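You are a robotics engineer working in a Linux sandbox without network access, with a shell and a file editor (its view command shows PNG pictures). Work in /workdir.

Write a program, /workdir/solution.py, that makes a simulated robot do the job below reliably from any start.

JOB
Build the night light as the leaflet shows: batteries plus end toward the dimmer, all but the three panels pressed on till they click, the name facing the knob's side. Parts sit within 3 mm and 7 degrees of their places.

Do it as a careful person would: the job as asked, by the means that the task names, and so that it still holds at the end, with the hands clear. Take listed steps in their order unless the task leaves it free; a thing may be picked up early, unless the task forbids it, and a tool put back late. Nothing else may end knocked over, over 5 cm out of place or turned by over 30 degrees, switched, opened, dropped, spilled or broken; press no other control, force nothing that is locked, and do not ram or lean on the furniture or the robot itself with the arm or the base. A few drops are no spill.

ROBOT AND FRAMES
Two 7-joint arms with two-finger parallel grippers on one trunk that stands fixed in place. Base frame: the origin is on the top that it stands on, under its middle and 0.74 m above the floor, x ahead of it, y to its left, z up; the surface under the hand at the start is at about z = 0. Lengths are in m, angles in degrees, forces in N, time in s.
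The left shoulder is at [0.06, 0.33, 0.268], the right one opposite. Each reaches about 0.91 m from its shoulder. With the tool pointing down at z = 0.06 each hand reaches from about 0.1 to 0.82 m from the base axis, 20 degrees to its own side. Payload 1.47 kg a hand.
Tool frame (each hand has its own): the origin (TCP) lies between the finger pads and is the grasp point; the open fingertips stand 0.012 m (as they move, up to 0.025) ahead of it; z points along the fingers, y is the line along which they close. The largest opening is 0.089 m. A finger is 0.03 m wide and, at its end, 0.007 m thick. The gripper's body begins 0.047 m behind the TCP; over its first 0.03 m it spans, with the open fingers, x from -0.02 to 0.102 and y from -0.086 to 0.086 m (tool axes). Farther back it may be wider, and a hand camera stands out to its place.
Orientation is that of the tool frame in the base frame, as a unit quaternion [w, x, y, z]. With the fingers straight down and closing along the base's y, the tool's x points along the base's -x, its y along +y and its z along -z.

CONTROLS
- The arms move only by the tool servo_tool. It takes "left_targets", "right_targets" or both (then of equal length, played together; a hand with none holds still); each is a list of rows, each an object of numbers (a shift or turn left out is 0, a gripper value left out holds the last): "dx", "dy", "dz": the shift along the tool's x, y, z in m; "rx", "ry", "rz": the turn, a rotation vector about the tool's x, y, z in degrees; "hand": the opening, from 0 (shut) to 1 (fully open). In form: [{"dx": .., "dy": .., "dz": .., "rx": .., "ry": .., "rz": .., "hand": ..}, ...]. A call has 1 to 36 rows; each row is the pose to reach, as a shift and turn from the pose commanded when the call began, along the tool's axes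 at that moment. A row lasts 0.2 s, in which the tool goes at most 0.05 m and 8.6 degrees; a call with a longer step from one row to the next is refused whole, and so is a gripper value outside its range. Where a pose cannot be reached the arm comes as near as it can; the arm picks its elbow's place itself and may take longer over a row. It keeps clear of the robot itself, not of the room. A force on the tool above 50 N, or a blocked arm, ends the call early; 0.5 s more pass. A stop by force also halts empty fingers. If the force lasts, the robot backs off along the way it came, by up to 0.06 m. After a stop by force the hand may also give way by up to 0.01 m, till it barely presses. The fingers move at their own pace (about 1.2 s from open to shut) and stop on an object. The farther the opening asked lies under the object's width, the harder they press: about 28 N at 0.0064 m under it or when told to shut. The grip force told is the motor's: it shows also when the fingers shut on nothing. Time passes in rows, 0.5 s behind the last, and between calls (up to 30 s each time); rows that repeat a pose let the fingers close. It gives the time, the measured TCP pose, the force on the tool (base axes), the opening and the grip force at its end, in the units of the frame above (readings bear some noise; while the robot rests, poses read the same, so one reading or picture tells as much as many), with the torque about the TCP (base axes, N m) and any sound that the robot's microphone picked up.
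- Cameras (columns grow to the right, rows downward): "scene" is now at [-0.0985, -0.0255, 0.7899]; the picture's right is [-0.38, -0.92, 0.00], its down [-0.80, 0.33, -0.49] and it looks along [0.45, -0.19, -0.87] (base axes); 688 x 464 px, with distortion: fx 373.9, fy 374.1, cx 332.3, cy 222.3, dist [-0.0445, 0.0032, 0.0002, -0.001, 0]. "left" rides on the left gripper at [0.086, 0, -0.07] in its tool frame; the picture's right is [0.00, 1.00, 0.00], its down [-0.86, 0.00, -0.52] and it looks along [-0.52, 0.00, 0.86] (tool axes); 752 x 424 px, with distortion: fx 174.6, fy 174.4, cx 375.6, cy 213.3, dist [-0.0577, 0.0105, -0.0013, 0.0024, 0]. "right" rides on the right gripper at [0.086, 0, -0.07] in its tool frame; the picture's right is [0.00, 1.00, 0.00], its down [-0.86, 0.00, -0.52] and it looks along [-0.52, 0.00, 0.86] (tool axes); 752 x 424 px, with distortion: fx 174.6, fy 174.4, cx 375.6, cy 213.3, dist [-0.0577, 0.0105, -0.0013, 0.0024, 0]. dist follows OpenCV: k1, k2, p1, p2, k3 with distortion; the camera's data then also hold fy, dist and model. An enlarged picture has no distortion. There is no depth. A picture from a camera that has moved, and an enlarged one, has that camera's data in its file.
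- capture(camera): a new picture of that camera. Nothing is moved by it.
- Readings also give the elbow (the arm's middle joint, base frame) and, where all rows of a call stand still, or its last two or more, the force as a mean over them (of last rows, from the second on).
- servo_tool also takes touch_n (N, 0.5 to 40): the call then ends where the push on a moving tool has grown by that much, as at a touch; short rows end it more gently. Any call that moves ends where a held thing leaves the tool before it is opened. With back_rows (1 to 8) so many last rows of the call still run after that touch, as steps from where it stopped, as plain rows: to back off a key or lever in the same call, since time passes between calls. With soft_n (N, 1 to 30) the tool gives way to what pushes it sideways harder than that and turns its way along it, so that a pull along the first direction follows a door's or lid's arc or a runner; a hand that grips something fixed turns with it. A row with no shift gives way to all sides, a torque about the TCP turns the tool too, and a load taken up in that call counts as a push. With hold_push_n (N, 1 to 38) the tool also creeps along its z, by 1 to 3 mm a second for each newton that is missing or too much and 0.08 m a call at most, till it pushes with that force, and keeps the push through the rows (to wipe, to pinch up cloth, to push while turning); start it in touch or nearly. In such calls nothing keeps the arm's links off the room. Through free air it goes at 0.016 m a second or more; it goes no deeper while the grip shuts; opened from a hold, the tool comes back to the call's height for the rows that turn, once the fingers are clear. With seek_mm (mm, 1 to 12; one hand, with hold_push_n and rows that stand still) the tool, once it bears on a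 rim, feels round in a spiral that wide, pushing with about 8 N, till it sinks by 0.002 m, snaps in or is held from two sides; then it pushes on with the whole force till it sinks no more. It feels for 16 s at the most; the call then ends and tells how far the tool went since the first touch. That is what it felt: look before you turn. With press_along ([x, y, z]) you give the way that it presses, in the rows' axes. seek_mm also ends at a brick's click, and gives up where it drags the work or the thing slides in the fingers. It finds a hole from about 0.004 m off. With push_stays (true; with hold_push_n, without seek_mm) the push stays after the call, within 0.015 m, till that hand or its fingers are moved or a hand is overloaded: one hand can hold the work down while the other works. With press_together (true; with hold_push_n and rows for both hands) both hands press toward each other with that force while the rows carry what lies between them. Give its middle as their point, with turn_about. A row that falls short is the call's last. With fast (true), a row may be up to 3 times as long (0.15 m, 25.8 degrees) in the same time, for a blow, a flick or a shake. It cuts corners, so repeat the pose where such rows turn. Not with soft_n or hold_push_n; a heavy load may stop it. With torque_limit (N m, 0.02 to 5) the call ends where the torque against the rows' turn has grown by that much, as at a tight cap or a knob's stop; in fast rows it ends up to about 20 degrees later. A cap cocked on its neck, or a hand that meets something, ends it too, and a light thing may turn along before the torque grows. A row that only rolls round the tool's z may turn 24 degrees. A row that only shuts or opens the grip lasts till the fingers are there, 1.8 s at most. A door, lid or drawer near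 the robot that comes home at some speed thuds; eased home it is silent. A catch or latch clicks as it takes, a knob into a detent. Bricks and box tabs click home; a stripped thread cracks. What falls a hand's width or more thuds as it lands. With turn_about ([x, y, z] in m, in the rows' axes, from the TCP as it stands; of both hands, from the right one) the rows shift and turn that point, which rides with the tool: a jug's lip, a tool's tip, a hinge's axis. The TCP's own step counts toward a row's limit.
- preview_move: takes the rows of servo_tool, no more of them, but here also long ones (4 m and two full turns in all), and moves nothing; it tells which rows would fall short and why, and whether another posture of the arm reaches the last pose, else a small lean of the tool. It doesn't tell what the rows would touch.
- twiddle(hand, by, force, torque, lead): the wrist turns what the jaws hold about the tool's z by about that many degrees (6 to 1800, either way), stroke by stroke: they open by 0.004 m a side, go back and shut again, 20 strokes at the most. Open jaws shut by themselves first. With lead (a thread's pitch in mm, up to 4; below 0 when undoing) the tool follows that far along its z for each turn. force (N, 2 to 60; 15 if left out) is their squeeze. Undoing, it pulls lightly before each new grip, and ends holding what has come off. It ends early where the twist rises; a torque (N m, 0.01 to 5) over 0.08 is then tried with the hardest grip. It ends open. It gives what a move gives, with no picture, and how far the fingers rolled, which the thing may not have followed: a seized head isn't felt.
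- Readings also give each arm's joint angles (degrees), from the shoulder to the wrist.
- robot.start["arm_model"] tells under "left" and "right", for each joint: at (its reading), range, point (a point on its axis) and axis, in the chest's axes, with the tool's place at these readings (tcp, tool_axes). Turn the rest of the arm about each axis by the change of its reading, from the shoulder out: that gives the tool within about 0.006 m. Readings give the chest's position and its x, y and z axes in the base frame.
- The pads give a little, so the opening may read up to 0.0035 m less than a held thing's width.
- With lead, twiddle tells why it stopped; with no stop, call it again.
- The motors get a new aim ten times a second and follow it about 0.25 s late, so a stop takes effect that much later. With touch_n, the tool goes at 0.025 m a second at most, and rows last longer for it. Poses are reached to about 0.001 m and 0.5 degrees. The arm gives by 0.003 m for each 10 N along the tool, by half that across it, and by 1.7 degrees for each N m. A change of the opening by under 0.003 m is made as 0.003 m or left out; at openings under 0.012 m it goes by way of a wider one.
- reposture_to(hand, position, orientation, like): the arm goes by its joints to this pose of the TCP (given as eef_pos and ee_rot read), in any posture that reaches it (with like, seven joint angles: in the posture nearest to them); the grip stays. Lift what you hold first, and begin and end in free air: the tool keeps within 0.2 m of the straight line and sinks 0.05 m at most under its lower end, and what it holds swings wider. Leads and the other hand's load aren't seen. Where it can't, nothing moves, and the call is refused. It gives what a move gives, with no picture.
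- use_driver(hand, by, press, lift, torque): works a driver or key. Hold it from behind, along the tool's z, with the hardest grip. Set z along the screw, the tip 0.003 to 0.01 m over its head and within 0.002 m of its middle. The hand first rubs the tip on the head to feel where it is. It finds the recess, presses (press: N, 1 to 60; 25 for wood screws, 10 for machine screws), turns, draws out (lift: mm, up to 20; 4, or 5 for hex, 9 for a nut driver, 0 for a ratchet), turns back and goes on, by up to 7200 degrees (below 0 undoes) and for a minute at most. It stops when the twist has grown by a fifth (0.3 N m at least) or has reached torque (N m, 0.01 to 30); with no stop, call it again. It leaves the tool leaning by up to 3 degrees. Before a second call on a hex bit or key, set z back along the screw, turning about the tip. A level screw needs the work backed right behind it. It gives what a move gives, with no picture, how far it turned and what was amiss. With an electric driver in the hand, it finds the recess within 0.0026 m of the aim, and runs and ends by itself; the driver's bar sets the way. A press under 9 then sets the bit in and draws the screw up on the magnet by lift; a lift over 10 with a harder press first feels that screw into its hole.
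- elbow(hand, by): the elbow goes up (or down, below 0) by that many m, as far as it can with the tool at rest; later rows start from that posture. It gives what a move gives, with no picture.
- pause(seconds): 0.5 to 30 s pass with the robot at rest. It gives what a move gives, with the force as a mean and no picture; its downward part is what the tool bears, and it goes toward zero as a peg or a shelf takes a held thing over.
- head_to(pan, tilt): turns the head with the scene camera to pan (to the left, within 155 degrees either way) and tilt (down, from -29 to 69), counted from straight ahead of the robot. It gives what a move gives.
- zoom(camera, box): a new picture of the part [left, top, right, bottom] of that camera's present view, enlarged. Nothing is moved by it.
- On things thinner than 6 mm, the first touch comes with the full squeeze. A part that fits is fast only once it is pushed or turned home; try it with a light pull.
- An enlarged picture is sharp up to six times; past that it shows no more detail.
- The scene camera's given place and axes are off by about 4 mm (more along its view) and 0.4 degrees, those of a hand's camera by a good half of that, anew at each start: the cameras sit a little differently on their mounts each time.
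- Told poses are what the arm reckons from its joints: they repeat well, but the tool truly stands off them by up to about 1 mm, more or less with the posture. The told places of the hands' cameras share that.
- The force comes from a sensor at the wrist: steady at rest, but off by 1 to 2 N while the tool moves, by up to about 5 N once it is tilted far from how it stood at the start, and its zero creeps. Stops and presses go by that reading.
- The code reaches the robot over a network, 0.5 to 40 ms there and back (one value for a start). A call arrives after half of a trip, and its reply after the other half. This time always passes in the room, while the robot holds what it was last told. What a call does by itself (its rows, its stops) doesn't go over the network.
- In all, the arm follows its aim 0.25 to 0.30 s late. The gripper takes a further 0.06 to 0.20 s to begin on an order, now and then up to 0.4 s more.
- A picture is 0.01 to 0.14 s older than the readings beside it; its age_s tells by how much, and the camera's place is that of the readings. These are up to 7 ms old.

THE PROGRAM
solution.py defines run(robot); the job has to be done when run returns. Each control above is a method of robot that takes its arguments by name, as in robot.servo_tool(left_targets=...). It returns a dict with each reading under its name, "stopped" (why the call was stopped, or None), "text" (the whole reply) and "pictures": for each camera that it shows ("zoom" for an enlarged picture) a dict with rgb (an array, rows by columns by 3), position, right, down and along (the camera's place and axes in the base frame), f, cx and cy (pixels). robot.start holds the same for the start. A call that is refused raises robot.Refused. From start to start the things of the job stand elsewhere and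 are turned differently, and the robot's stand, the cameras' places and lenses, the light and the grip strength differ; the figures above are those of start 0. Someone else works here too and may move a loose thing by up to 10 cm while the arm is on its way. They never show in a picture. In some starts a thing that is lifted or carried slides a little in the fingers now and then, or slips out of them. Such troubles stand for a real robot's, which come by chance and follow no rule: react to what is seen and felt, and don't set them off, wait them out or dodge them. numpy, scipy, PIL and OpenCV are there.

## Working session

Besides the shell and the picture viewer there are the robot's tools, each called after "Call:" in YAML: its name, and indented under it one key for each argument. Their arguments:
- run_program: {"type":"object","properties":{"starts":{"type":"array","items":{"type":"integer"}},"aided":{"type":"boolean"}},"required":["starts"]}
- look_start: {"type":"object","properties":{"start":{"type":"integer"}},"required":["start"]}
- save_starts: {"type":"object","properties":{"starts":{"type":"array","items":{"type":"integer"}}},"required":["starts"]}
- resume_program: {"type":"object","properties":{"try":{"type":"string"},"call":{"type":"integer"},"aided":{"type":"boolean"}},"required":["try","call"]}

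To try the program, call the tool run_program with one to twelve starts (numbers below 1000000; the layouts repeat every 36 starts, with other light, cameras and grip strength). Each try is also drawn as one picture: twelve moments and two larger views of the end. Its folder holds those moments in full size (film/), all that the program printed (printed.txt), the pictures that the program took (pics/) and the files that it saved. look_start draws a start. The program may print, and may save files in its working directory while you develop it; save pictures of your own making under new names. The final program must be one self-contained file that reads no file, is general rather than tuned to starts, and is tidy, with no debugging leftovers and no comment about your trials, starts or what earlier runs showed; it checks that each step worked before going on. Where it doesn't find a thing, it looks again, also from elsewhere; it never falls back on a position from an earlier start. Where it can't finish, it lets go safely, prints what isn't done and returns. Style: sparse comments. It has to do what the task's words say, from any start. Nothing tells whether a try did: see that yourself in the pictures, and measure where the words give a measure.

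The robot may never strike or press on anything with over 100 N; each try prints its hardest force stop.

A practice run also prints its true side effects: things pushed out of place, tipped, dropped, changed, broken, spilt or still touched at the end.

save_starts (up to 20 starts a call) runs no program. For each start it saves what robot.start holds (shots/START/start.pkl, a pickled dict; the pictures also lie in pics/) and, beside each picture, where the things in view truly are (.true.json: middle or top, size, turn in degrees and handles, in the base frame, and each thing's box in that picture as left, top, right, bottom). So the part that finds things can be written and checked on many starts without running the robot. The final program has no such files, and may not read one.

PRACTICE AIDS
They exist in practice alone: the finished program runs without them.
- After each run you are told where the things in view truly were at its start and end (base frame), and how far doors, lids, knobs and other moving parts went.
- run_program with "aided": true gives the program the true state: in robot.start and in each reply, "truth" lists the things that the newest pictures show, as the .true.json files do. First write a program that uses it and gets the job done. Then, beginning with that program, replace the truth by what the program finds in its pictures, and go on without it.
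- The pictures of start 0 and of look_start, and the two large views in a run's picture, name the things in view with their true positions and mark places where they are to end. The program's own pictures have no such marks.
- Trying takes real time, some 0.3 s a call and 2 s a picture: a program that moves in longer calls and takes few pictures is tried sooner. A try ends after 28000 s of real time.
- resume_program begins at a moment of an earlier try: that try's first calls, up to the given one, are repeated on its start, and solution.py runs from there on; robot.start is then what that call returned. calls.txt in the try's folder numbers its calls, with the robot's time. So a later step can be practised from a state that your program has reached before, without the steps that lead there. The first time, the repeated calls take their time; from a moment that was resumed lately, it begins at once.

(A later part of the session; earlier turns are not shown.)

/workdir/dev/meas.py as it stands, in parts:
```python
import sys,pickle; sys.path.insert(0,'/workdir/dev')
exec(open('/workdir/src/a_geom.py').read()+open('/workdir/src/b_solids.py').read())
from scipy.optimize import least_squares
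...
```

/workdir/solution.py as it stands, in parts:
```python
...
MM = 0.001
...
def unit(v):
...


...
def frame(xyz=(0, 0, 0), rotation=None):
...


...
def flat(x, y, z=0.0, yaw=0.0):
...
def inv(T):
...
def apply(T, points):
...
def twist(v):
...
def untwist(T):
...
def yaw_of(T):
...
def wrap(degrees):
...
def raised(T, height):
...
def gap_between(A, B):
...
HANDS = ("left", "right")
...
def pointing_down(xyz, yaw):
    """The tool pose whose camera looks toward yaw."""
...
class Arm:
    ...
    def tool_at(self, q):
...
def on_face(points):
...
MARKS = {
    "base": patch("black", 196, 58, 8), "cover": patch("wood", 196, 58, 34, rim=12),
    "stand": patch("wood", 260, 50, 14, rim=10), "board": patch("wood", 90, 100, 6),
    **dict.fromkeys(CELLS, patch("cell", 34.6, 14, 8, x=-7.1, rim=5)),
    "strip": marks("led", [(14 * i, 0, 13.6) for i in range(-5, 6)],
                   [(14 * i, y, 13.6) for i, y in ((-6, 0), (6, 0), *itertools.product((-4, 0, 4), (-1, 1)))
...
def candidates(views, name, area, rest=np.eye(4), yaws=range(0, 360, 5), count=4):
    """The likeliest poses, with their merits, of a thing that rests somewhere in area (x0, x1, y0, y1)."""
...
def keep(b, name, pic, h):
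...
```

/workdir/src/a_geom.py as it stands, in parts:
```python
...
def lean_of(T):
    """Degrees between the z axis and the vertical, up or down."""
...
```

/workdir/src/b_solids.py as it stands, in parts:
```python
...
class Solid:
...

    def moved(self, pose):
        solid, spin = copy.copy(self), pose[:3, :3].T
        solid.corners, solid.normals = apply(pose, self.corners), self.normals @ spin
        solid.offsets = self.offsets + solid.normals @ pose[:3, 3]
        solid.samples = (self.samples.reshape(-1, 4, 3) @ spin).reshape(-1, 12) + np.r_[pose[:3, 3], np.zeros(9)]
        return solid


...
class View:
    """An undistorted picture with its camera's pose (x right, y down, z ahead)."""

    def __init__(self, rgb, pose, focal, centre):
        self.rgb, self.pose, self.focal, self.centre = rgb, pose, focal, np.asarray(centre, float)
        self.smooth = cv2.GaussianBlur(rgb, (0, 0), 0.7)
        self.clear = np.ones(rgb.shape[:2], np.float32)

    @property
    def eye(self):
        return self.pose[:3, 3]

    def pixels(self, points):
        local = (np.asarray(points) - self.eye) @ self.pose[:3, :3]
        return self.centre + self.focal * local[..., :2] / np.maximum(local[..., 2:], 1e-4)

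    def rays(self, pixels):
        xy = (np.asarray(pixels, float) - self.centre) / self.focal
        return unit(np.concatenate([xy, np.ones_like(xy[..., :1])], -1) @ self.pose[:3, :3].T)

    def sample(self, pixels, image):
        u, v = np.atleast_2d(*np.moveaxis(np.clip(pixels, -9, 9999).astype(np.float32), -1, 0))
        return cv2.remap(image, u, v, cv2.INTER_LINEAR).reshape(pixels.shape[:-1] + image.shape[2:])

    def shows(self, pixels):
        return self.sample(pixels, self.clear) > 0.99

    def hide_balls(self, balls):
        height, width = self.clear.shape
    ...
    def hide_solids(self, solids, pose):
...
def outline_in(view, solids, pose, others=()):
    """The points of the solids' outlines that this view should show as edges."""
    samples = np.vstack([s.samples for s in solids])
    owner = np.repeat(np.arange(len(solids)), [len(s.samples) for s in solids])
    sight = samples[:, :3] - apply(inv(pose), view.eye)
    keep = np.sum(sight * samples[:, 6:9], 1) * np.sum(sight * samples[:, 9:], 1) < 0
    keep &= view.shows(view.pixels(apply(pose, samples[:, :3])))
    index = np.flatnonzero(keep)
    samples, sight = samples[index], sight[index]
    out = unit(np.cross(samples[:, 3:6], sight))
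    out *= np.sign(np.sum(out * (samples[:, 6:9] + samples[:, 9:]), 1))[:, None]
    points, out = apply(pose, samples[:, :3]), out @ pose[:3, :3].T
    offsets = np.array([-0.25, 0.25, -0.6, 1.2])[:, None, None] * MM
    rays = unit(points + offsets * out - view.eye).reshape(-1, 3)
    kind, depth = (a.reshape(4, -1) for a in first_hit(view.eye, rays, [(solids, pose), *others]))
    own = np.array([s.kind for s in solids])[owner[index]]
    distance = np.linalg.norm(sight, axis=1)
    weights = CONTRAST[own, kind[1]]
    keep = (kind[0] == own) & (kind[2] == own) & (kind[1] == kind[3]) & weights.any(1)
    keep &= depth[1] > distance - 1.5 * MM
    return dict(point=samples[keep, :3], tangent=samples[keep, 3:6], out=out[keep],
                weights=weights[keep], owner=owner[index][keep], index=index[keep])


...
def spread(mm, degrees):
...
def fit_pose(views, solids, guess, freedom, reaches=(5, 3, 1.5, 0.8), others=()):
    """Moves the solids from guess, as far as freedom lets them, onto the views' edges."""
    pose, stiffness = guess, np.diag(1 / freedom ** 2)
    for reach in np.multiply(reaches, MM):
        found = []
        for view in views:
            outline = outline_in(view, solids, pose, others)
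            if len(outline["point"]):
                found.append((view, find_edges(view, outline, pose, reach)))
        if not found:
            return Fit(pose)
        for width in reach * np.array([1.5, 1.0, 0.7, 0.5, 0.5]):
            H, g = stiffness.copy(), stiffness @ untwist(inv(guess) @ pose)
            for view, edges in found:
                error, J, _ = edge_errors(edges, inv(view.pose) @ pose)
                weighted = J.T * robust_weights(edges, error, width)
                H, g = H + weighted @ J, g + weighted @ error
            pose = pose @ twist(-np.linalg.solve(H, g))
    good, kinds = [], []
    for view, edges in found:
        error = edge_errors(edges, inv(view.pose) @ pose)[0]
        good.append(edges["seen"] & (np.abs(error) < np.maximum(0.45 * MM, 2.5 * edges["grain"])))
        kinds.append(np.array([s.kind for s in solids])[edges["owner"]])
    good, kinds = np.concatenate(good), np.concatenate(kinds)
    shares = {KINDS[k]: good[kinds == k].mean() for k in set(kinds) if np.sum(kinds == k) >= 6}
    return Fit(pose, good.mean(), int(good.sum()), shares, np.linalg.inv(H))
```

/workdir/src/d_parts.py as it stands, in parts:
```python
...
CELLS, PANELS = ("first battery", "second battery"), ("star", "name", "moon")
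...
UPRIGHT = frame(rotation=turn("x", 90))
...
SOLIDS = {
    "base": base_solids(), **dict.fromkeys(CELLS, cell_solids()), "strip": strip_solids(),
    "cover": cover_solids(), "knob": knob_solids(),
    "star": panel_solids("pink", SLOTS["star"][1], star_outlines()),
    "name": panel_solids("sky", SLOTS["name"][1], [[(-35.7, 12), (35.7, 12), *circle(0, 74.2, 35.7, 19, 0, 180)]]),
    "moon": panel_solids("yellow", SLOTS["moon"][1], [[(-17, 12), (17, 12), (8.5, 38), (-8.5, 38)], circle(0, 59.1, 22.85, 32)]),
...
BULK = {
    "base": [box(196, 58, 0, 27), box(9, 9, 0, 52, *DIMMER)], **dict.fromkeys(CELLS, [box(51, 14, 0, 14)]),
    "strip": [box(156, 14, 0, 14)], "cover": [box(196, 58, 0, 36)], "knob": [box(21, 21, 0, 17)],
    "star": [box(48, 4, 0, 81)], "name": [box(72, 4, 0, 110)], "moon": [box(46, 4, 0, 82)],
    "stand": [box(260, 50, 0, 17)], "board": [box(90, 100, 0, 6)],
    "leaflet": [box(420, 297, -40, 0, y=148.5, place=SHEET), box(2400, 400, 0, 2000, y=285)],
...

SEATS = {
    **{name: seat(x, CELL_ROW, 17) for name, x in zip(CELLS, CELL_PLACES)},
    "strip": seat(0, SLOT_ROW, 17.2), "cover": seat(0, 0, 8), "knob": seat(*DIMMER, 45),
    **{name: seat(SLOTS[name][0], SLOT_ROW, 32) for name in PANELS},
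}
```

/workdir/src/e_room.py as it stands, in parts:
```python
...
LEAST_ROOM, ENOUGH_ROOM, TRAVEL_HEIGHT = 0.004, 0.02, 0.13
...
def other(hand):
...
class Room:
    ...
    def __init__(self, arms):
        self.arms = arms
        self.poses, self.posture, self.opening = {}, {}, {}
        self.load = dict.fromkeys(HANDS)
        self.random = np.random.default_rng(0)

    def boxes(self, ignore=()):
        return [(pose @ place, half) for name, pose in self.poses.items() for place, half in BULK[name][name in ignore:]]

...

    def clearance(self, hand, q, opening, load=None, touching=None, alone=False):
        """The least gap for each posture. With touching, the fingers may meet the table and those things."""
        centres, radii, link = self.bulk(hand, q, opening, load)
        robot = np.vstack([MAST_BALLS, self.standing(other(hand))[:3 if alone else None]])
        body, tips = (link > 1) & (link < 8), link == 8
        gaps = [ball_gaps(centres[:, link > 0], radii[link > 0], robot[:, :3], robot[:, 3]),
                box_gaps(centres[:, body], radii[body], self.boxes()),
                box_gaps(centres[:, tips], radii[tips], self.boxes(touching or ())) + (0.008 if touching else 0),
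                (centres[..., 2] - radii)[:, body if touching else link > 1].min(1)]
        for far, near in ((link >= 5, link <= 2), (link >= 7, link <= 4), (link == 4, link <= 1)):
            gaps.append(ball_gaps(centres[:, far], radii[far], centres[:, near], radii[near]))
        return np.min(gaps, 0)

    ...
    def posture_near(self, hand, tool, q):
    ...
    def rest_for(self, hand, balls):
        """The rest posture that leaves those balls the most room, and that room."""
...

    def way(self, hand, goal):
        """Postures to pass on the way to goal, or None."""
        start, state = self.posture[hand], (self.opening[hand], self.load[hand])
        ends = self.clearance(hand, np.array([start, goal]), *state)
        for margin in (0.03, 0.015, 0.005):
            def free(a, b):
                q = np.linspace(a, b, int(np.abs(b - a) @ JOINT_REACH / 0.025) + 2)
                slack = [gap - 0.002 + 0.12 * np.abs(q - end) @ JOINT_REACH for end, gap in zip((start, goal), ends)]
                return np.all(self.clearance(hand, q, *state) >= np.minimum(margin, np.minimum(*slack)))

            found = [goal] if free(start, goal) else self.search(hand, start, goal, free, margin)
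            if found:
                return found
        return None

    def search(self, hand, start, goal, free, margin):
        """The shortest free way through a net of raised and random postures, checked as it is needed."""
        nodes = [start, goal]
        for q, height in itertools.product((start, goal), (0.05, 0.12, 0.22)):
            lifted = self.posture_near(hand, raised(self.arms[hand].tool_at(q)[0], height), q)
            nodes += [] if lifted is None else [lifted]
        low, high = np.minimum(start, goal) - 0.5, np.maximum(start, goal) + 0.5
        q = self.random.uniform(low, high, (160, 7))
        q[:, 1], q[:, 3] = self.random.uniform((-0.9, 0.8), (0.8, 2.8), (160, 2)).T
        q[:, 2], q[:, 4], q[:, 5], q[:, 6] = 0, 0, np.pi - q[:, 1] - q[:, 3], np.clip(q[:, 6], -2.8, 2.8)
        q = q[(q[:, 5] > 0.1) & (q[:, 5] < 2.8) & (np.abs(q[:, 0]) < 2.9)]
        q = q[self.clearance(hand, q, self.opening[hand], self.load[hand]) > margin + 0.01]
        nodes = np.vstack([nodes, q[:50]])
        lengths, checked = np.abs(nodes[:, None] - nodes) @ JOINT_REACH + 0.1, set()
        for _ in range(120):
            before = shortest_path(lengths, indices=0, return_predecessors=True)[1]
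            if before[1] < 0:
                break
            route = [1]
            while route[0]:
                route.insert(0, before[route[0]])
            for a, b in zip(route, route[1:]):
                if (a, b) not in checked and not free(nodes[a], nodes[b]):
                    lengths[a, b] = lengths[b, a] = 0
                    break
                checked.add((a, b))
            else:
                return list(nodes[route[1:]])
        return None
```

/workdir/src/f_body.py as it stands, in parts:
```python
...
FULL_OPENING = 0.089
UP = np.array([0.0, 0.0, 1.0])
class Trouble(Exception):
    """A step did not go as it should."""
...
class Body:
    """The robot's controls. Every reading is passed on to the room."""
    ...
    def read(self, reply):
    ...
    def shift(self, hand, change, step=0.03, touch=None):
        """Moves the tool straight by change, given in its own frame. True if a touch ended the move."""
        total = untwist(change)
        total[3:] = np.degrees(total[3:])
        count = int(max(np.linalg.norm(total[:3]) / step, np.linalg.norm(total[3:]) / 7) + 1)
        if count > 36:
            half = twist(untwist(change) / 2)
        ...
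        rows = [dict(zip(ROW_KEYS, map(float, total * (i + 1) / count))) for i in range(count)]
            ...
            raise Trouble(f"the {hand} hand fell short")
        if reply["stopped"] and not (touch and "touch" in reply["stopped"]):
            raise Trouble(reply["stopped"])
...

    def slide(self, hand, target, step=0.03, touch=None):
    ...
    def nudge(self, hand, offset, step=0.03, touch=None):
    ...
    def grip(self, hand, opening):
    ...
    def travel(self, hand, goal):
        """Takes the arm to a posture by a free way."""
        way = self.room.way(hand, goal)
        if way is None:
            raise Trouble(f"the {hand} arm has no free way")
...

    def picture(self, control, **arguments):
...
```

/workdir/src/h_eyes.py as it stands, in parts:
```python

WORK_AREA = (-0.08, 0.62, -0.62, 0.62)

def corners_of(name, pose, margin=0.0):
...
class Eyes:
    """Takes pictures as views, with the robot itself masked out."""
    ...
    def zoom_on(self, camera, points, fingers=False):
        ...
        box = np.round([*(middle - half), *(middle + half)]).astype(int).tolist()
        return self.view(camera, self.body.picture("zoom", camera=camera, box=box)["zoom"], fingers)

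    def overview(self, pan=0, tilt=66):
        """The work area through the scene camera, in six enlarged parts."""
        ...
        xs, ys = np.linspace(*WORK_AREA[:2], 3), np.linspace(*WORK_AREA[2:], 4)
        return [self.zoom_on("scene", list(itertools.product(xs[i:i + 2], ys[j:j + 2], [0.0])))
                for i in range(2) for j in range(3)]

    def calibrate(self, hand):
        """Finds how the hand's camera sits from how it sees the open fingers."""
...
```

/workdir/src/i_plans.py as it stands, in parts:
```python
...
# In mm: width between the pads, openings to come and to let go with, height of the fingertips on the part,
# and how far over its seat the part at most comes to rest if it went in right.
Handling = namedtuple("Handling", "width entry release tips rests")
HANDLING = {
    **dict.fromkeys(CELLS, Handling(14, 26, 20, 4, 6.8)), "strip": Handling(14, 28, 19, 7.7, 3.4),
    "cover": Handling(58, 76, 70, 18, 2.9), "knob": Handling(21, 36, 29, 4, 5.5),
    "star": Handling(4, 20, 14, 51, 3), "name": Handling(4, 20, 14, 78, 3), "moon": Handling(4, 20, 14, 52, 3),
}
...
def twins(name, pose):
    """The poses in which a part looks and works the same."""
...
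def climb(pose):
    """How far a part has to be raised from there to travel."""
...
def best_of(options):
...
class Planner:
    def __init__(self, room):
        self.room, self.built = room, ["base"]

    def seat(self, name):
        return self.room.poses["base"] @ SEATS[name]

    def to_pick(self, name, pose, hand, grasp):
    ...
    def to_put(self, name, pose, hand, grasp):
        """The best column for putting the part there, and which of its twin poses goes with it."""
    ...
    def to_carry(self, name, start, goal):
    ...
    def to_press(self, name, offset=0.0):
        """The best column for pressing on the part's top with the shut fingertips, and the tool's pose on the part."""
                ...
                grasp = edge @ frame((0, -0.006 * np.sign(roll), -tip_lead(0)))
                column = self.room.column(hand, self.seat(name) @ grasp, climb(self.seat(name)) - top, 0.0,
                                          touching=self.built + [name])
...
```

```bash
cd /workdir && python3 - <<'EOF'
def sub(p,a,b):
    s=open(p).read(); assert a in s,(p,a); open(p,'w').write(s.replace(a,b))
sub('src/b_solids.py','''    def moved(self, pose):
        solid, spin = copy.copy(self), pose[:3, :3].T''','''    def moved(self, pose, edges=True):
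        solid, spin = copy.copy(self), pose[:3, :3].T''')
sub('src/b_solids.py','''        solid.samples = (self.samples.reshape(-1, 4, 3) @ spin).reshape(-1, 12) + np.r_[pose[:3, 3], np.zeros(9)]
''','''        samples = self.samples[:None if edges else 0]
        solid.samples = (samples.reshape(-1, 4, 3) @ spin).reshape(-1, 12) + np.r_[pose[:3, 3], np.zeros(9)]
''')
sub('src/b_solids.py','''    index = np.flatnonzero(keep)
''','''    index = np.flatnonzero(keep)
    if not len(index):
        return None
''')
sub('src/b_solids.py','''weights=weights[keep], owner=owner[index][keep], index=index[keep])''','''weights=weights[keep], kind=own[keep]) if keep.any() else None''')
sub('src/b_solids.py','''            if len(outline["point"]):''','''            if outline:''')
sub('src/b_solids.py','''        kinds.append(np.array([s.kind for s in solids])[edges["owner"]])''','''        kinds.append(edges["kind"])''')
sub('src/d_parts.py','''SEATS = {
''','''SEATS = {
    "base": seat(0, 0, 0),
''')
sub('src/e_room.py','''        self.poses, self.posture, self.opening = {}, {}, {}
''','''        self.poses, self.posture, self.opening, self.built = {}, {}, {}, ["base"]
''')
sub('src/e_room.py','''    def boxes(self, ignore=()):''','''    @property
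    def anchor(self):
        """The part by which the night light is seen."""
        return "cover" if "cover" in self.built else "base"

    def seat(self, name):
        return self.poses["base"] @ SEATS[name]

    def note(self, name, pose):
        riders = self.built if name == self.anchor else []
        self.poses.update({rider: pose @ inv(SEATS[name]) @ SEATS[rider] for rider in riders}, **{name: pose})

    def boxes(self, ignore=()):''')
sub('src/e_room.py','touching=None, alone=False):','touching=None, alone=False, floor=0.0):')
sub('src/e_room.py','''(centres[..., 2] - radii)[:, body if touching else link > 1].min(1)]''','''(centres[..., 2] - radii)[:, body if touching else link > 1].min(1) - floor]''')
sub('src/e_room.py','''        start, state = self.posture[hand], (self.opening[hand], self.load[hand])
        ends = self.clearance(hand, np.array([start, goal]), *state)''','''        start, gaps = self.posture[hand], functools.partial(self.gaps_aloft, hand)
        ends = gaps(np.array([start, goal]))''')
sub('src/e_room.py','np.all(self.clearance(hand, q, *state) >=','np.all(gaps(q) >=')
sub('src/e_room.py','q = q[self.clearance(hand, q, self.opening[hand], self.load[hand]) > margin + 0.01]','q = q[self.gaps_aloft(hand, q) > margin + 0.01]')
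sub('src/e_room.py','''    def way(self, hand, goal):''','''    def straight(self, hand, *tools):
        """The least gap on straight lines from where the tool is through tools."""
        line, here = [self.posture[hand]], self.arms[hand].tool_at(self.posture[hand])[0]
        for tool in tools:
            for _ in range(3):
                line.append(self.posture_near(hand, here @ twist(untwist(inv(here) @ tool) * (1 + (len(line) - 1) % 3) / 3), line[-1]))
                if line[-1] is None:
                    return -1.0
            here = tool
        return self.clearance(hand, np.array(line[1:]), self.opening[hand], self.load[hand]).min()

    def gaps_aloft(self, hand, q):
        return self.clearance(hand, q, self.opening[hand], self.load[hand], floor=TRAVEL_HEIGHT - 0.045)

    def way(self, hand, goal):''')
sub('src/f_body.py','''(touch and "touch" in reply["stopped"])''','''(touch and "as was asked" in reply["stopped"])''')
sub('src/h_eyes.py','WORK_AREA = (-0.08, 0.62, -0.62, 0.62)','WORK_AREA = (-0.08, 0.64, -0.7, 0.64)')
sub('src/h_eyes.py','ys[j:j + 2], [0.0])','ys[j:j + 2], (0.0, 0.06))')
s=open('src/i_plans.py').read()
s=s.replace('''        self.room, self.built = room, ["base"]

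    def seat(self, name):
        return self.room.poses["base"] @ SEATS[name]
''','''        self.room = room
''').replace('self.built','self.room.built').replace('self.seat(','self.room.seat(')
s=s.replace('''# and how far over its seat the part at most comes to rest if it went in right.
Handling = namedtuple("Handling", "width entry release tips rests")''','''# how far over its seat it first meets the night light, and how far at most it rests if it went in right.
Handling = namedtuple("Handling", "width entry release tips meets rests")''')
s=s.replace('20, 4, 6.8','20, 4, 9.5, 6.8').replace('7.7, 3.4','7.7, 5.5, 3.4').replace('18, 2.9','18, 5, 2.9').replace('4, 5.5)','4, 7, 5.5)').replace(', 3), "name"',', 12, 3), "name"').replace('78, 3)','78, 12, 3)').replace('52, 3)','52, 12, 3)')
open('src/i_plans.py','w').write(s)
EOF
cat > src/j_finder.py <<'EOF'


# ---------------------------------------------------------------- keeping track of the things

class Lost(Trouble):
    def __init__(self, name):
        super().__init__(f"the {name} is not where it was")
        self.name = name


def area_round(pose, reach):
    return pose[0, 3] - reach, pose[0, 3] + reach, pose[1, 3] - reach, pose[1, 3] + reach


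def levelled(pose, z=None):
    return flat(*pose[:2, 3], pose[2, 3] if z is None else z, yaw_of(pose))


def turned_round(name, pose):
    middle = np.mean([point for _, point, weight in MARKS[name] if weight > 0], 0)
    return pose @ flat(2 * middle[0], 0, 0, 180)


def shows_print(views, pose):
    """Whether the side of the name panel that these views see bears the name."""
    points = apply(pose @ UPRIGHT, np.array(on_face(itertools.product(range(-26, 27), range(24, 56)))) * MM)
    blue = np.concatenate([view.sample(view.pixels(points), view.smooth)[view.shows(view.pixels(points)), 2]
                           for view in views])
    return len(blue) < 300 or np.percentile(blue, 8) < 0.72 * np.percentile(blue, 75)


class Finder:
    GOOD = 0.68

    def __init__(self, eyes):
        self.eyes, self.body, self.room = eyes, eyes.body, eyes.room

    def riders(self, name):
        return [rider for rider in self.room.built if rider != name] if name == self.room.anchor else []

    def fit(self, views, name, guess, freedom, reaches):
        solids = SOLIDS[name] + [solid.moved(inv(SEATS[name]) @ SEATS[rider], edges=False)
                                 for rider in self.riders(name) for solid in SOLIDS[rider]]
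        return fit_pose(views, solids, guess, freedom, reaches, self.around(guess, [name, *self.riders(name)]))

    def around(self, pose, without):
        """The solids and poses of the other things nearby, held or not."""
        poses = dict(self.room.poses)
        poses.update({load[0]: self.body.tool[hand] @ load[1] for hand, load in self.room.load.items() if load})
        return [(SOLIDS[name], at) for name, at in poses.items()
                if name not in without and np.linalg.norm(at[:3, 3] - pose[:3, 3]) < 0.3]

    def height_of(self, name):
        if name in self.room.built:
            return SEATS[name][2, 3]
        return 6 * MM if name in CELLS else 5 * MM if name in PANELS else 0.0

    def recognise(self, views, name, area, yaws=range(0, 360, 5)):
        """The pose in which the thing best fits these views, or None."""
        height, options = self.height_of(name), []
        twin = [pose for n, pose in self.room.poses.items() if n != name and SOLIDS[n] is SOLIDS[name]]
        for merit, guess in candidates(views, name, area, frame(height * UP), yaws, 8 if name == "knob" else 4):
            for start in (guess, turned_round(name, guess)) if merit > 0.3 else ():
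                fit = self.fit(views, name, start, spread((6, 6, 4), (0.3, 0.3, 8)), (8, 5, 3, 1.5, 1))
                taken = any(gap_between(fit.pose, pose)[0] < 0.018 for pose in twin)
                log('   cand', name, round(float(merit), 2), round(fit.score, 2), fit.count, level=2)
                if fit.score > self.GOOD and fit.count >= 12 and not taken:
                    options.append((fit.score + 0.3 * merit, fit.pose))
        best = best_of(options)
        return best and levelled(best[1], height)

    def facing(self, views, name, pose):
        """A panel's pose with its printed side toward -y; only the name tells its sides apart."""
        if name not in PANELS:
            return pose
        if name in self.room.poses and abs(self.room.poses[name][:3, 1] @ pose[:3, 1]) > 0.9:
            right = self.room.poses[name][:3, 1] @ pose[:3, 1] > 0
        else:
            right = (apply(inv(pose), views[0].eye)[1] < 0) == (name != "name" or shows_print(views, pose))
        return pose if right else pose @ flat(0, 0, 0, 180)

    def take_stock(self, views, names):
        """Notes those of the things that these views show, and returns the rest."""
        def hide(name):
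            for view in views:
                view.hide_solids(SOLIDS[name], self.room.poses[name])

        hide("leaflet")
        missing = []
        for name in names:
            if name == "knob":
                for known in self.room.poses:
                    hide(known)
            pose = None
            if name in PANELS and "stand" in self.room.poses:
                pose = self.recognise(views, name, area_round(self.room.poses["stand"], 0.14), [yaw_of(self.room.poses["stand"])])
            pose = self.recognise(views, name, WORK_AREA) if pose is None else pose
            if pose is None:
                missing.append(name)
            else:
                self.room.note(name, self.facing(views, name, pose))
                report('stock', self, name)
        return missing

    def spot(self, hand, name):
        """Finds the thing under the hand, and returns the view. If it has moved far, notes where to and raises."""
        last = self.room.poses[name]
        for reach, yaws in ((0.02, yaw_of(last) + np.arange(-8, 9, 4)), (0.13, range(0, 360, 5))):
            view = self.eyes.zoom_on(hand, corners_of(name, last, np.array([reach, reach, 0.005])))
            pose = self.recognise([view], name, area_round(last, reach + 0.005), yaws)
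            if pose is not None:
                pose = min(twins(name, self.facing([view], name, pose)), key=lambda twin: gap_between(twin, last)[1])
                pose = levelled(pose, self.height_of(name)) if name != "knob" else flat(*pose[:3, 3], yaw_of(last))
                self.room.note(name, pose)
                report('spot', self, name)
                shift, spin = gap_between(last, pose)
                if shift > 0.025 or spin > 10:
                    raise Trouble(f"the {name} has moved")
                return view
        raise Lost(name)

    def measure(self, views, name, freedom, reaches=(4, 2.5, 1.5, 0.8)):
        fit = self.fit(views, name, self.room.poses[name], freedom, reaches)
        log('   measure', name, round(fit.score, 2), fit.count, untwist(inv(self.room.poses[name]) @ fit.pose) * [1e3, 1e3, 1e3, 57.3, 57.3, 57.3])
        if fit.score < self.GOOD or fit.count < 12:
            raise Trouble(f"the {name} is not seen well from near")
        return fit.pose

    def measure_load(self, hand, view=None):
        """Finds how the part lies between the fingers."""
        (name, load), tool = self.room.load[hand], self.body.tool[hand]
        freedom, reaches = ((1.5, 0.2, 0.7), (0.3, 1.5, 0.3)), (3, 1.5, 0.8)
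        if view is None:
            view = self.eyes.zoom_on(hand, corners_of(name, tool @ load, 0.008))
            freedom, reaches = ((3, 0.25, 1), (0.4, 3, 0.4)), (8, 5, 3, 1.5, 0.8)
        solids = [solid.moved(load) for solid in SOLIDS[name]]
        fit = fit_pose([view], solids, tool, spread(*freedom), reaches, self.around(tool, [name]))
        log('   load', name, round(fit.score, 2), fit.count, untwist(inv(tool) @ fit.pose) * [1e3, 1e3, 1e3, 57.3, 57.3, 57.3])
        if fit.score > 0.5 and fit.count >= 8:
            self.room.load[hand] = name, inv(tool) @ fit.pose @ load
        report('load', self, name, hand)
EOF
cat > src/k_job.py <<'EOF'


# ---------------------------------------------------------------- the job

ORDER = (*CELLS, "strip", "cover", "knob", "star", "moon", "name")
THINGS = ("base", "stand", "board", "cover", "strip", *PANELS, *CELLS, "knob")
GIVE = 0.5 * MM
# Where a hand may look from: x, y toward its own side, and the way that its camera faces.
VANTAGES = ((0.3, 0.56, 180), (0.32, 0.08, 180), (0.3, 0.4, 0), (0.28, 0.05, 0), (0.36, 0.3, 180))


class Job:
    def __init__(self, robot):
        self.body = Body(robot)
        self.room, self.eyes = self.body.room, Eyes(self.body)
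        self.finder, self.planner = Finder(self.eyes), Planner(self.room)
        self.done, self.clicks_before = [], {}

    # ---- getting about

    def park(self, hand):
        standing = self.room.standing(other(hand))
        self.body.travel(hand, self.room.rest_for(hand, standing)[0])

    def go(self, column):
        partner = other(column.hand)
        if self.room.way(partner, column.partner) is None:
            self.park(column.hand)
        self.body.travel(partner, column.partner)
        self.body.travel(column.hand, column.posture)
        if column.hand not in self.eyes.calibrated and not self.room.load[column.hand]:
            self.eyes.calibrate(column.hand)

    def guarded(self, hand, target):
        if self.body.slide(hand, target, touch=7):
            raise Trouble(f"the {hand} hand met something")

    def step_aside(self, hand, low=0.0):
        """Moves sideways for a better view, where the hand can also go lower; returns the step and that depth."""
        tool = self.body.tool[hand]
        for depth, reach in itertools.product((low, low / 2, 0), (0.085, 0.06)):
            steps = [side * reach * tool[:3, 1] for side in (-1, 1)]
            gaps = [self.room.straight(hand, frame(step) @ tool, frame(step - depth * UP) @ tool) for step in steps]
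            if max(gaps) > LEAST_ROOM:
                step = steps[np.argmax(gaps)]
                self.guarded(hand, frame(step) @ tool)
                return step, depth
        return np.zeros(3), 0.0

    def rise(self, hand):
        """Straight up to the travel height."""
        lowest = np.min(self.room.standing(hand)[len(self.room.arms[hand].ball_link):] @ (0, 0, 1, -1))
        if lowest < TRAVEL_HEIGHT - 0.01:
            self.body.nudge(hand, (TRAVEL_HEIGHT - lowest) * UP)

    # ---- finding

    def survey(self):
        views = [self.eyes.view(camera, picture) for camera, picture in self.eyes.lens.items()]
        self.room.poses["leaflet"] = candidates(views, "leaflet", (0.25, 0.85, -0.6, 0.6), yaws=range(-150, -25, 2))[0][1]
        for hand in HANDS:
            self.park(hand)
            self.body.grip(hand, FULL_OPENING)
            self.eyes.calibrate(hand)
        self.search(THINGS)

    def search(self, names):
        """Looks for things with the scene camera, then with the hands' cameras."""
        free = [hand for hand in HANDS if not self.room.load[hand]]
        for name in names:
            for gone in (name, *self.finder.riders(name)):
                self.room.poses.pop(gone, None)
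        for hand in free:
            self.park(hand)
        missing = self.finder.take_stock(self.eyes.overview(), names)
        for (x, y, yaw), hand in itertools.product(VANTAGES, reversed(free)):
            if not set(missing) & {"base", *ORDER}:
                return
            tool = pointing_down((x, y * np.sign(self.room.arms[hand].shoulder[1]), 0.27), yaw)
            column = self.room.column(hand, tool, 0, FULL_OPENING)
            if column:
                self.body.grip(hand, FULL_OPENING)
                self.go(column)
                ground = apply(tool, list(itertools.product((-0.25, 0.12), (-0.25, 0.25), [0.27])))
                missing = self.finder.take_stock([self.eyes.zoom_on(hand, ground)], missing)
        if set(missing) & {"base", *ORDER}:
            raise Trouble(f"not found: {', '.join(missing)}")

    # ---- handling

    def holds(self, hand, name):
        return abs(self.room.opening[hand] - HANDLING[name].width * MM) < 2.5 * MM

    def pick(self, name, plan):
        hand, part, grasp = plan.pick.hand, HANDLING[name], plan.grasp
        self.body.grip(hand, part.entry * MM)
        self.go(plan.pick)
        if name in PANELS:
            self.step_aside(hand)
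        views = [self.finder.spot(hand, name)]
        self.body.slide(hand, raised(self.room.poses[name] @ grasp, climb(self.room.poses[name])))
        self.guarded(hand, raised(self.room.poses[name] @ grasp, 2 * BULK[name][0][1][2] + (18 - part.tips) * MM))
        views.append(self.eyes.zoom_on(hand, corners_of(name, self.room.poses[name], 0.008)))
        pose = self.finder.measure(views, name, spread((4, 4, 4), (0.5, 0.5, 3 * (name != "knob") + 0.01)), (6, 4, 2, 1))
        self.room.note(name, levelled(pose))
        report('near', self, name)
        for height in (0.008, 0.003, 0.0):
            self.guarded(hand, raised(self.room.poses[name] @ grasp, height))
        self.body.grip(hand, 0)
        log('   grip', self.room.opening[hand])
        if not self.holds(hand, name):
            self.body.grip(hand, part.entry * MM)
            raise Trouble(f"the fingers missed the {name}")
        slack = untwist(inv(self.body.tool[hand]) @ self.room.poses.pop(name) @ grasp) * (1, 0, 1, 0, 1, 0)
        self.room.load[hand] = name, twist(slack) @ inv(grasp)
        self.body.nudge(hand, 0.016 * UP, step=0.008)
        self.rise(hand)

    def bear_down(self, hand, force, depth, till_click=False):
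        """Lowers the tool in steps, by depth at most, till it pushes with force. Returns how low it got, and eases off."""
        start, zero, clicks = self.body.tool[hand][2, 3], self.body.force[hand], self.body.clicks
        # The arm gives askew, so a straight push has to be aimed a little toward its shoulder.
        inward = unit((self.room.arms[hand].shoulder - self.body.tool[hand][:3, 3]) * (1, 1, 0))
        strain, felt = np.zeros(3), np.zeros(3)
        for _ in range(24):
            if felt[2] < 2:
                step, strain = -2.2 * MM * UP, np.zeros(3)
            else:
                step = min(force + 1.5 - felt[2], 7) * GIVE * (0.4 * inward - UP)
            step = step + GIVE / 2 * felt * (1, 1, 0) * (np.hypot(*felt[:2]) > 1.2)
            self.body.nudge(hand, step)
            strain, felt = strain + step, self.body.force[hand] - zero
            log('     down', np.round(self.body.tool[hand][:3, 3] * 1e3, 1), felt, self.body.clicks, level=1.5)
            if felt[2] >= force or start - self.body.tool[hand][2, 3] > depth or (till_click and self.body.clicks > clicks):
                break
        lowest = self.body.tool[hand]
        if felt[2] > 2:
            self.body.nudge(hand, -strain * min(1, felt[2] * GIVE / -strain[2]), step=0.006)
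        return lowest, felt[2] > 2

    def insert(self, hand, target):
        """Lowers the held part to the tool pose target; true if it went in."""
        name = self.room.load[hand][0]
        part = HANDLING[name]
        for height in (12, 6.5, 2.5):
            self.guarded(hand, raised(target, (part.meets + height) * MM))
        log('   aim error', untwist(inv(target) @ self.body.tool[hand]) * [1e3, 1e3, 1e3, 57.3, 57.3, 57.3])
        report('aimed', self, name, hand)
        lowest, bears = self.bear_down(hand, 6, (part.meets + 5.5) * MM)
        log('   rests at', round((lowest[2, 3] - target[2, 3]) * 1e3, 1), bears)
        if not bears:
            raise Trouble(f"nothing is under the {name}")
        return lowest[2, 3] - target[2, 3] < part.rests * MM

    def let_go(self, hand):
        name, load = self.room.load[hand]
        self.room.load[hand], self.room.poses[name] = None, levelled(self.body.tool[hand] @ load)
        self.body.grip(hand, HANDLING[name].release * MM)
        self.body.nudge(hand, 0.012 * UP, step=0.006)
        self.rise(hand)

    def place(self, name, hand):
        part, anchor = HANDLING[name], self.room.anchor
        self.finder.measure_load(hand)
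        found = self.planner.to_put(name, self.room.seat(name), hand, inv(self.room.load[hand][1]))
        if not found:
            return self.set_aside(name, hand)
        _, column, twin = found

        def target():
            return self.room.seat(name) @ twin @ inv(self.room.load[hand][1])

        self.go(column)
        step, near = np.zeros(3), (part.meets + 20) * MM
        if name == "cover":
            step, depth = self.step_aside(hand, TRAVEL_HEIGHT - 0.064)
            near = climb(self.room.seat(name)) - depth
        self.finder.spot(hand, anchor)
        self.room.note(anchor, levelled(self.finder.measure([self.eyes.last], anchor, spread((2, 2, 1), (0.3, 0.3, 1)))))
        self.clicks_before[name] = self.body.clicks
        for miss in ((0, 0), (0, 0), (0, 0.7), (0, -0.7), (0.9, 0), (-0.9, 0)):
            if not any(miss) and (name != "cover" or step.any()):
                self.guarded(hand, frame(step + near * UP) @ target())
                self.look_close(hand, name)
                step, near = np.zeros(3), near if name != "cover" else (part.meets + 20) * MM
                if name == "cover":
                    self.guarded(hand, raised(target(), self.body.tool[hand][2, 3] - target()[2, 3]))
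            if self.insert(hand, frame(self.room.seat(name)[:3, :2] @ miss * MM) @ target()):
                self.let_go(hand)
                self.room.built.append(name)
                self.room.poses[name] = self.room.seat(name)
                report('released', self, name)
                return
            self.body.nudge(hand, 0.012 * UP)
        raise Trouble(f"the {name} does not go in")

    def look_close(self, hand, name):
        anchor, seat = self.room.anchor, self.room.seat(name)
        points = np.vstack([corners_of(anchor, self.room.poses[anchor], 0.004),
                            corners_of(name, self.body.tool[hand] @ self.room.load[hand][1], 0.004)])
        reach = 0.1 if name in ("cover", "strip") else 0.055
        view = self.eyes.zoom_on(hand, apply(seat, np.clip(apply(inv(seat), points), (-reach, -1, -1), (reach, 1, 1))))
        self.finder.measure_load(hand, view)
        self.room.note(anchor, levelled(self.finder.measure([view], anchor, spread((1.5, 1.5, 0.5), (0.2, 0.2, 0.3)))))
        report('close', self, anchor)

    def set_aside(self, name, hand):
        raise Trouble("no relay yet")

    def confirm(self, hand, name):
        """Sees that the part is in its seat."""
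        anchor = self.room.anchor
        self.finder.spot(hand, anchor)
        if name != anchor:
            seat = self.room.seat(name)
            view = self.eyes.zoom_on(hand, corners_of(name, seat, 0.008))
            fit = self.finder.fit([view], name, raised(seat, HANDLING[name].rests * 0.6 * MM * (name not in PANELS)), spread((2, 2, 1.5), (2, 2, 2)), (4, 2.5, 1.5, 0.8))
            log('   confirm', name, round(fit.score, 2), fit.count, untwist(inv(seat) @ fit.pose) * [1e3, 1e3, 1e3, 57.3, 57.3, 57.3])
            if fit.score < 0.5:
                self.room.built.remove(name)
                raise Lost(name)

    def press(self, name):
        found = self.planner.to_press(name)
        if not found:
            raise Trouble(f"no hand reaches the {name} to press it")
        _, column, grasp = found
        hand = column.hand
        self.go(column)
        self.confirm(hand, name)
        self.body.grip(hand, 0)
        for height in (12, 3):
            self.guarded(hand, raised(self.room.seat(name) @ grasp, (HANDLING[name].rests + height) * MM))
        lowest, bears = self.bear_down(hand, 46, (HANDLING[name].rests + 6.5) * MM, till_click=True)
        log('   pressed to', round((lowest[2, 3] - (self.room.seat(name) @ grasp)[2, 3]) * 1e3, 1), bears)
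        self.body.nudge(hand, 0.01 * UP)
        self.rise(hand)
        if self.body.clicks == self.clicks_before[name]:
            raise Trouble(f"the {name} has not clicked")

    def advance(self, name):
        """Takes the next step with this part."""
        holder = [hand for hand in HANDS if self.room.load[hand]]
        if holder:
            self.place(name, holder[0])
            if name in PANELS and name in self.room.built:
                self.confirm(holder[0], name)
                self.done.append(name)
        elif name in self.room.built:
            if self.body.clicks == self.clicks_before[name]:
                self.press(name)
            self.done.append(name)
        else:
            plan = self.planner.to_carry(name, self.room.poses[name], self.room.seat(name))
            if not plan:
                raise Trouble(f"no grasp for the {name}")
            log('plan', name, plan.pick.hand, round(plan.merit * 1e3, 1), plan.grasp[:3, 3] * 1e3, round(lean_of(plan.grasp)))
            self.pick(name, plan)

    def recover(self, trouble):
        lost = [trouble.name] if isinstance(trouble, Lost) else []
        for hand in HANDS:
            if self.room.load[hand] and not self.holds(hand, self.room.load[hand][0]):
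                lost.append(self.room.load[hand][0])
                self.room.load[hand] = None
            self.rise(hand)
        if lost:
            self.search(lost)

    def build(self):
        self.survey()
        for name in ORDER:
            troubles = 0
            while name not in self.done:
                try:
                    self.advance(name)
                except Trouble as trouble:
                    print(f"{name}: {trouble}")
                    troubles += 1
                    if troubles > 3:
                        raise
                    self.recover(trouble)


def run(robot):
    job = Job(robot)
    try:
        job.build()
    except Trouble as trouble:
        print(f"Stopped: {trouble}.")
    for hand in HANDS:
        job.park(hand)
    finish(job)
EOF
python3 - <<'EOF'
def sub(p,a,b):
    s=open(p).read(); assert a in s,(p,a); open(p,'w').write(s.replace(a,b))
sub('/workdir/src/h_eyes.py','''        return self.view(camera, self.body.picture("zoom", camera=camera, box=box)["zoom"], fingers)''','''        self.last = self.view(camera, self.body.picture("zoom", camera=camera, box=box)["zoom"], fingers)
        return self.last''')
sub('/workdir/src/f_body.py','''        way = self.room.way(hand, goal)
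''','''        if np.abs(goal - self.room.posture[hand]).max() < 0.02:
            return
        way = self.room.way(hand, goal)
''')
EOF
cat > exp/dbg.py <<'EOF'


import pickle, time
np.set_printoptions(precision=2, suppress=True, linewidth=170)
LEVEL = 1.5
NAMES={'night light base':'base','wooden cover':'cover','white light strip':'strip','dimmer knob':'knob','pink star panel':'star','yellow moon panel':'moon','blue name panel':'name','panel stand':'stand','battery board':'board','leaflet':'leaflet'}
DBG = dict(calls=0, truth={}, pics=0, t=0)
def log(*a, level=1):
    if level <= LEVEL: print(f"[{DBG['calls']}/{DBG['pics']}]", *a, flush=True)
_call = Body.call
def call(self, control, **kw):
    DBG['calls'] += 1
    r = _call(self, control, **kw)
    if r.get('heard'): log('HEARD', r['heard'])
    if r.get('stopped'): log('STOPPED', r['stopped'][:110], level=1)
    if control in ('zoom', 'capture'):
        DBG['pics'] += 1
        if 'truth' in r: DBG['truth'] = r['truth']
    return r
Body.call = call
_view = Eyes.view
def view(self, camera, picture, fingers=False):
    v = _view(self, camera, picture, fingers)
    pickle.dump(dict(jpg=cv2.imencode('.png', np.uint8(v.rgb))[1], pose=v.pose, focal=v.focal, centre=v.centre, clear=np.packbits(v.clear > .5), camera=camera, tool=dict(self.body.tool), poses=dict(self.room.poses), load=dict(self.room.load), built=list(self.room.built), opening=dict(self.room.opening), truth=DBG['truth']), open(f"v{DBG['pics']}.pkl", 'wb'))
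    return v
Eyes.view = view
HALF = {'base': 0, 'cover': 18, 'strip': 6.8, 'knob': 8.5, 'star': 41, 'moon': 41, 'name': 55, **dict.fromkeys(CELLS, 7), 'stand': 8.5, 'board': 4.5}
def report(tag, who, name, hand=None):
    room, body = who.room, who.body
    pose = body.tool[hand] @ room.load[hand][1] if hand else room.poses[name]
    T = [t for t in DBG['truth'] if NAMES.get(t['name'], CELLS[0] if t['name'] == 'battery' else None) == (CELLS[0] if name in CELLS else name)]
    line = f'  {tag} {name} {np.round(pose[:3, 3] * 1e3, 1)} {yaw_of(pose):.1f}'
    if T and tag not in ('aimed', 'released'):
        mid = apply(pose, [0, 0, HALF[name] * MM]); t = min(T, key=lambda t: np.linalg.norm(t['centre'] - mid))
        line += f" err {np.round((mid - t['centre']) @ levelled(pose)[:3, :3] * 1e3, 1)[:2 if name == 'base' else 3]} {wrap(yaw_of(pose) - t['yaw']):.1f} tilt {t.get('tilt')}"
    log(line, level=1 if T or tag == 'stock' else 2)
def finish(job):
    log('done', job.done)
EOF
python3 dev/build.py exp/dbg.py && python3 -c "exec(open('solution.py').read())"
```

```text
(no output)
```

Call:
run_program:
  starts: [8]
  aided: true

```text
start 8: the program ran to its end; ended at 287 s after 260 calls; force stops 0; side effects: nl cover is still touched; picture: runs/016_start8/film.png
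truly, at the start (base frame, m): night light base middle [0.369, -0.09, 0.026], turned 11.0 degrees; yellow moon panel middle [0.428, -0.327, 0.046], turned -90.0 degrees; blue name panel middle [0.428, -0.422, 0.06], turned -90.0 degrees; pink star panel middle [0.429, -0.252, 0.046], turned -90.0 degrees; battery middle [0.153, 0.082, 0.013], turned -89.0 degrees; battery middle [0.203, 0.083, 0.013], turned -89.0 degrees; white light strip middle [0.382, 0.062, 0.007], turned 139.0 degrees; wooden cover middle [0.13, -0.143, 0.018], turned -44.0 degrees; dimmer knob middle [0.292, 0.199, 0.009], turned 26.0 degrees; panel stand middle [0.428, -0.347, 0.009], turned -90.0 degrees; leaflet middle [0.626, -0.107, 0.133], turned -95.0 degrees; battery board middle [0.177, 0.082, 0.005], turned -89.0 degrees; pillar candle middle [0.65, -0.65, 0.055], turned -83.0 degrees
truly, at the end (base frame, m): night light base middle [0.369, -0.091, 0.026], turned 11.0 degrees; yellow moon panel middle [0.428, -0.327, 0.046], turned -90.0 degrees; blue name panel middle [0.428, -0.422, 0.06], turned -90.0 degrees; pink star panel middle [0.429, -0.252, 0.046], turned -90.0 degrees; battery middle [0.313, -0.113, 0.024], turned 11.0 degrees; battery middle [0.374, -0.101, 0.024], turned 11.0 degrees; white light strip middle [0.367, -0.078, 0.024], turned -169.0 degrees; wooden cover middle [0.15, 0.201, 0.618], turned 124.0 degrees; dimmer knob middle [0.292, 0.199, 0.009], turned 26.0 degrees
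 0.2 tilt 1
[152/28]    measure base 1.0 128 [-0.17  0.25 -0.37 -0.03  0.02 -0.03]
[152/28]   close base [369.1 -90.3   0.2] 11.3 err [0.3 0.7] 0.3 tilt 0
[155/28]    aim error [ 0.52 -0.18 -8.02 -0.05  0.21  0.1 ]
[155/28]   aimed strip [367.2 -77.2  25.4] -168.8
[156/28]      down [367.6 -77.   57.3] [-0.2 -0.6  0.6] 2
[157/28]      down [367.5 -77.2  54.8] [ 0.  -0.2  0.2] 2
[158/28]      down [367.4 -77.3  52.7] [ 0.  -0.2  0.4] 2
[159/28]      down [367.5 -77.2  52.4] [-1.  -1.2  4.4] 2
[160/28]      down [367.6 -77.3  52.4] [-2.  -0.4  6.8] 2
[161/28]    rests at 0.8 True
[164/28]   released strip [366.6 -77.5  17.4] 11.3
[168/29]   spot base [369.5 -90.4   0. ] 11.3 err [0.6 0.5] 0.3 tilt 0
[169/30]    confirm strip 1.0 271 [ 0.02  0.06  0.79 -0.06  0.16 -0.07]
[173/30]      down [367.1 -77.7  59.4] [-0.4  0.5  0.1] 2
[174/30]      down [366.6 -78.   57.5] [-0.3  0.5 -0.2] 2
[175/30]      down [366.8 -77.8  56.2] [-0.8  0.3  2.7] 2
[176/30]      down [366.8 -77.8  56. ] [-2.5 -1.  10.6] 2
[177/30] HEARD snap
[177/30]      down [366.6 -78.   55. ] [-1.1 -1.5 14.2] 3
[178/30]    pressed to -0.6 True
[180/30] plan cover left 19.0 [ 0.    0.   39.33] 0
[188/31]   spot cover [ 130.4 -142.5    0. ] -43.8 err [-0.1  0.6  0. ] 0.2 tilt 0
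[192/32]    measure cover 0.84 569 [ 0.21 -0.35 -1.07 -0.23  0.08  0.05]
[192/32]   near cover [ 130.3 -142.9   -1.1] -43.8 err [ 0.1  0.3 -1.1] 0.2 tilt 0
[196/32]    grip 0.058
[200/33]    load cover 0.65 155 [-0.38 -0.13  0.05  0.19 -0.2   0.19]
[200/33]   load cover [ 130.1 -143.1  135.9] -43.8 err [ 0.1 -0.  -1.1] 0.2 tilt 0
cover: the base is not where it was
[216/42]   stock base [366.9 -90.6   0. ] 11.8 err [-2.   0.8] 0.8 tilt 0
[217/43]    load cover 0.7 163 [ 0.05  0.08 -0.32  0.13  0.21 -0.01]
[217/43]   load cover [352.4  -7.1 130.4] 11.2 err [ 0.5 -0.2 -0.6] 0.2 tilt 0
cover: the base is not where it was
[233/52]   stock base [366.9 -90.6   0. ] 11.8 err [-2.   0.8] 0.8 tilt 0
[234/53]    load cover 0.7 163 [-0.02  0.05 -0.    0.09  0.02 -0.02]
[234/53]   load cover [348.9  -7.5 130.2] 11.7 err [-0.2 -0.5 -0.8] -0.3 tilt 0
cover: the base is not where it was
[250/62]   stock base [366.9 -90.6   0. ] 11.8 err [-2.   0.8] 0.8 tilt 0
[251/63]    load cover 0.69 161 [ 0.01  0.02  0.01  0.06 -0.01 -0.01]
[251/63]   load cover [349.6  -7.4 130.4] 11.7 err [ 0.5 -0.5 -0.6] -0.3 tilt 0
cover: the base is not where it was
Stopped: the base is not where it was.
[260/65] done ['first battery', 'second battery', 'strip']
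```

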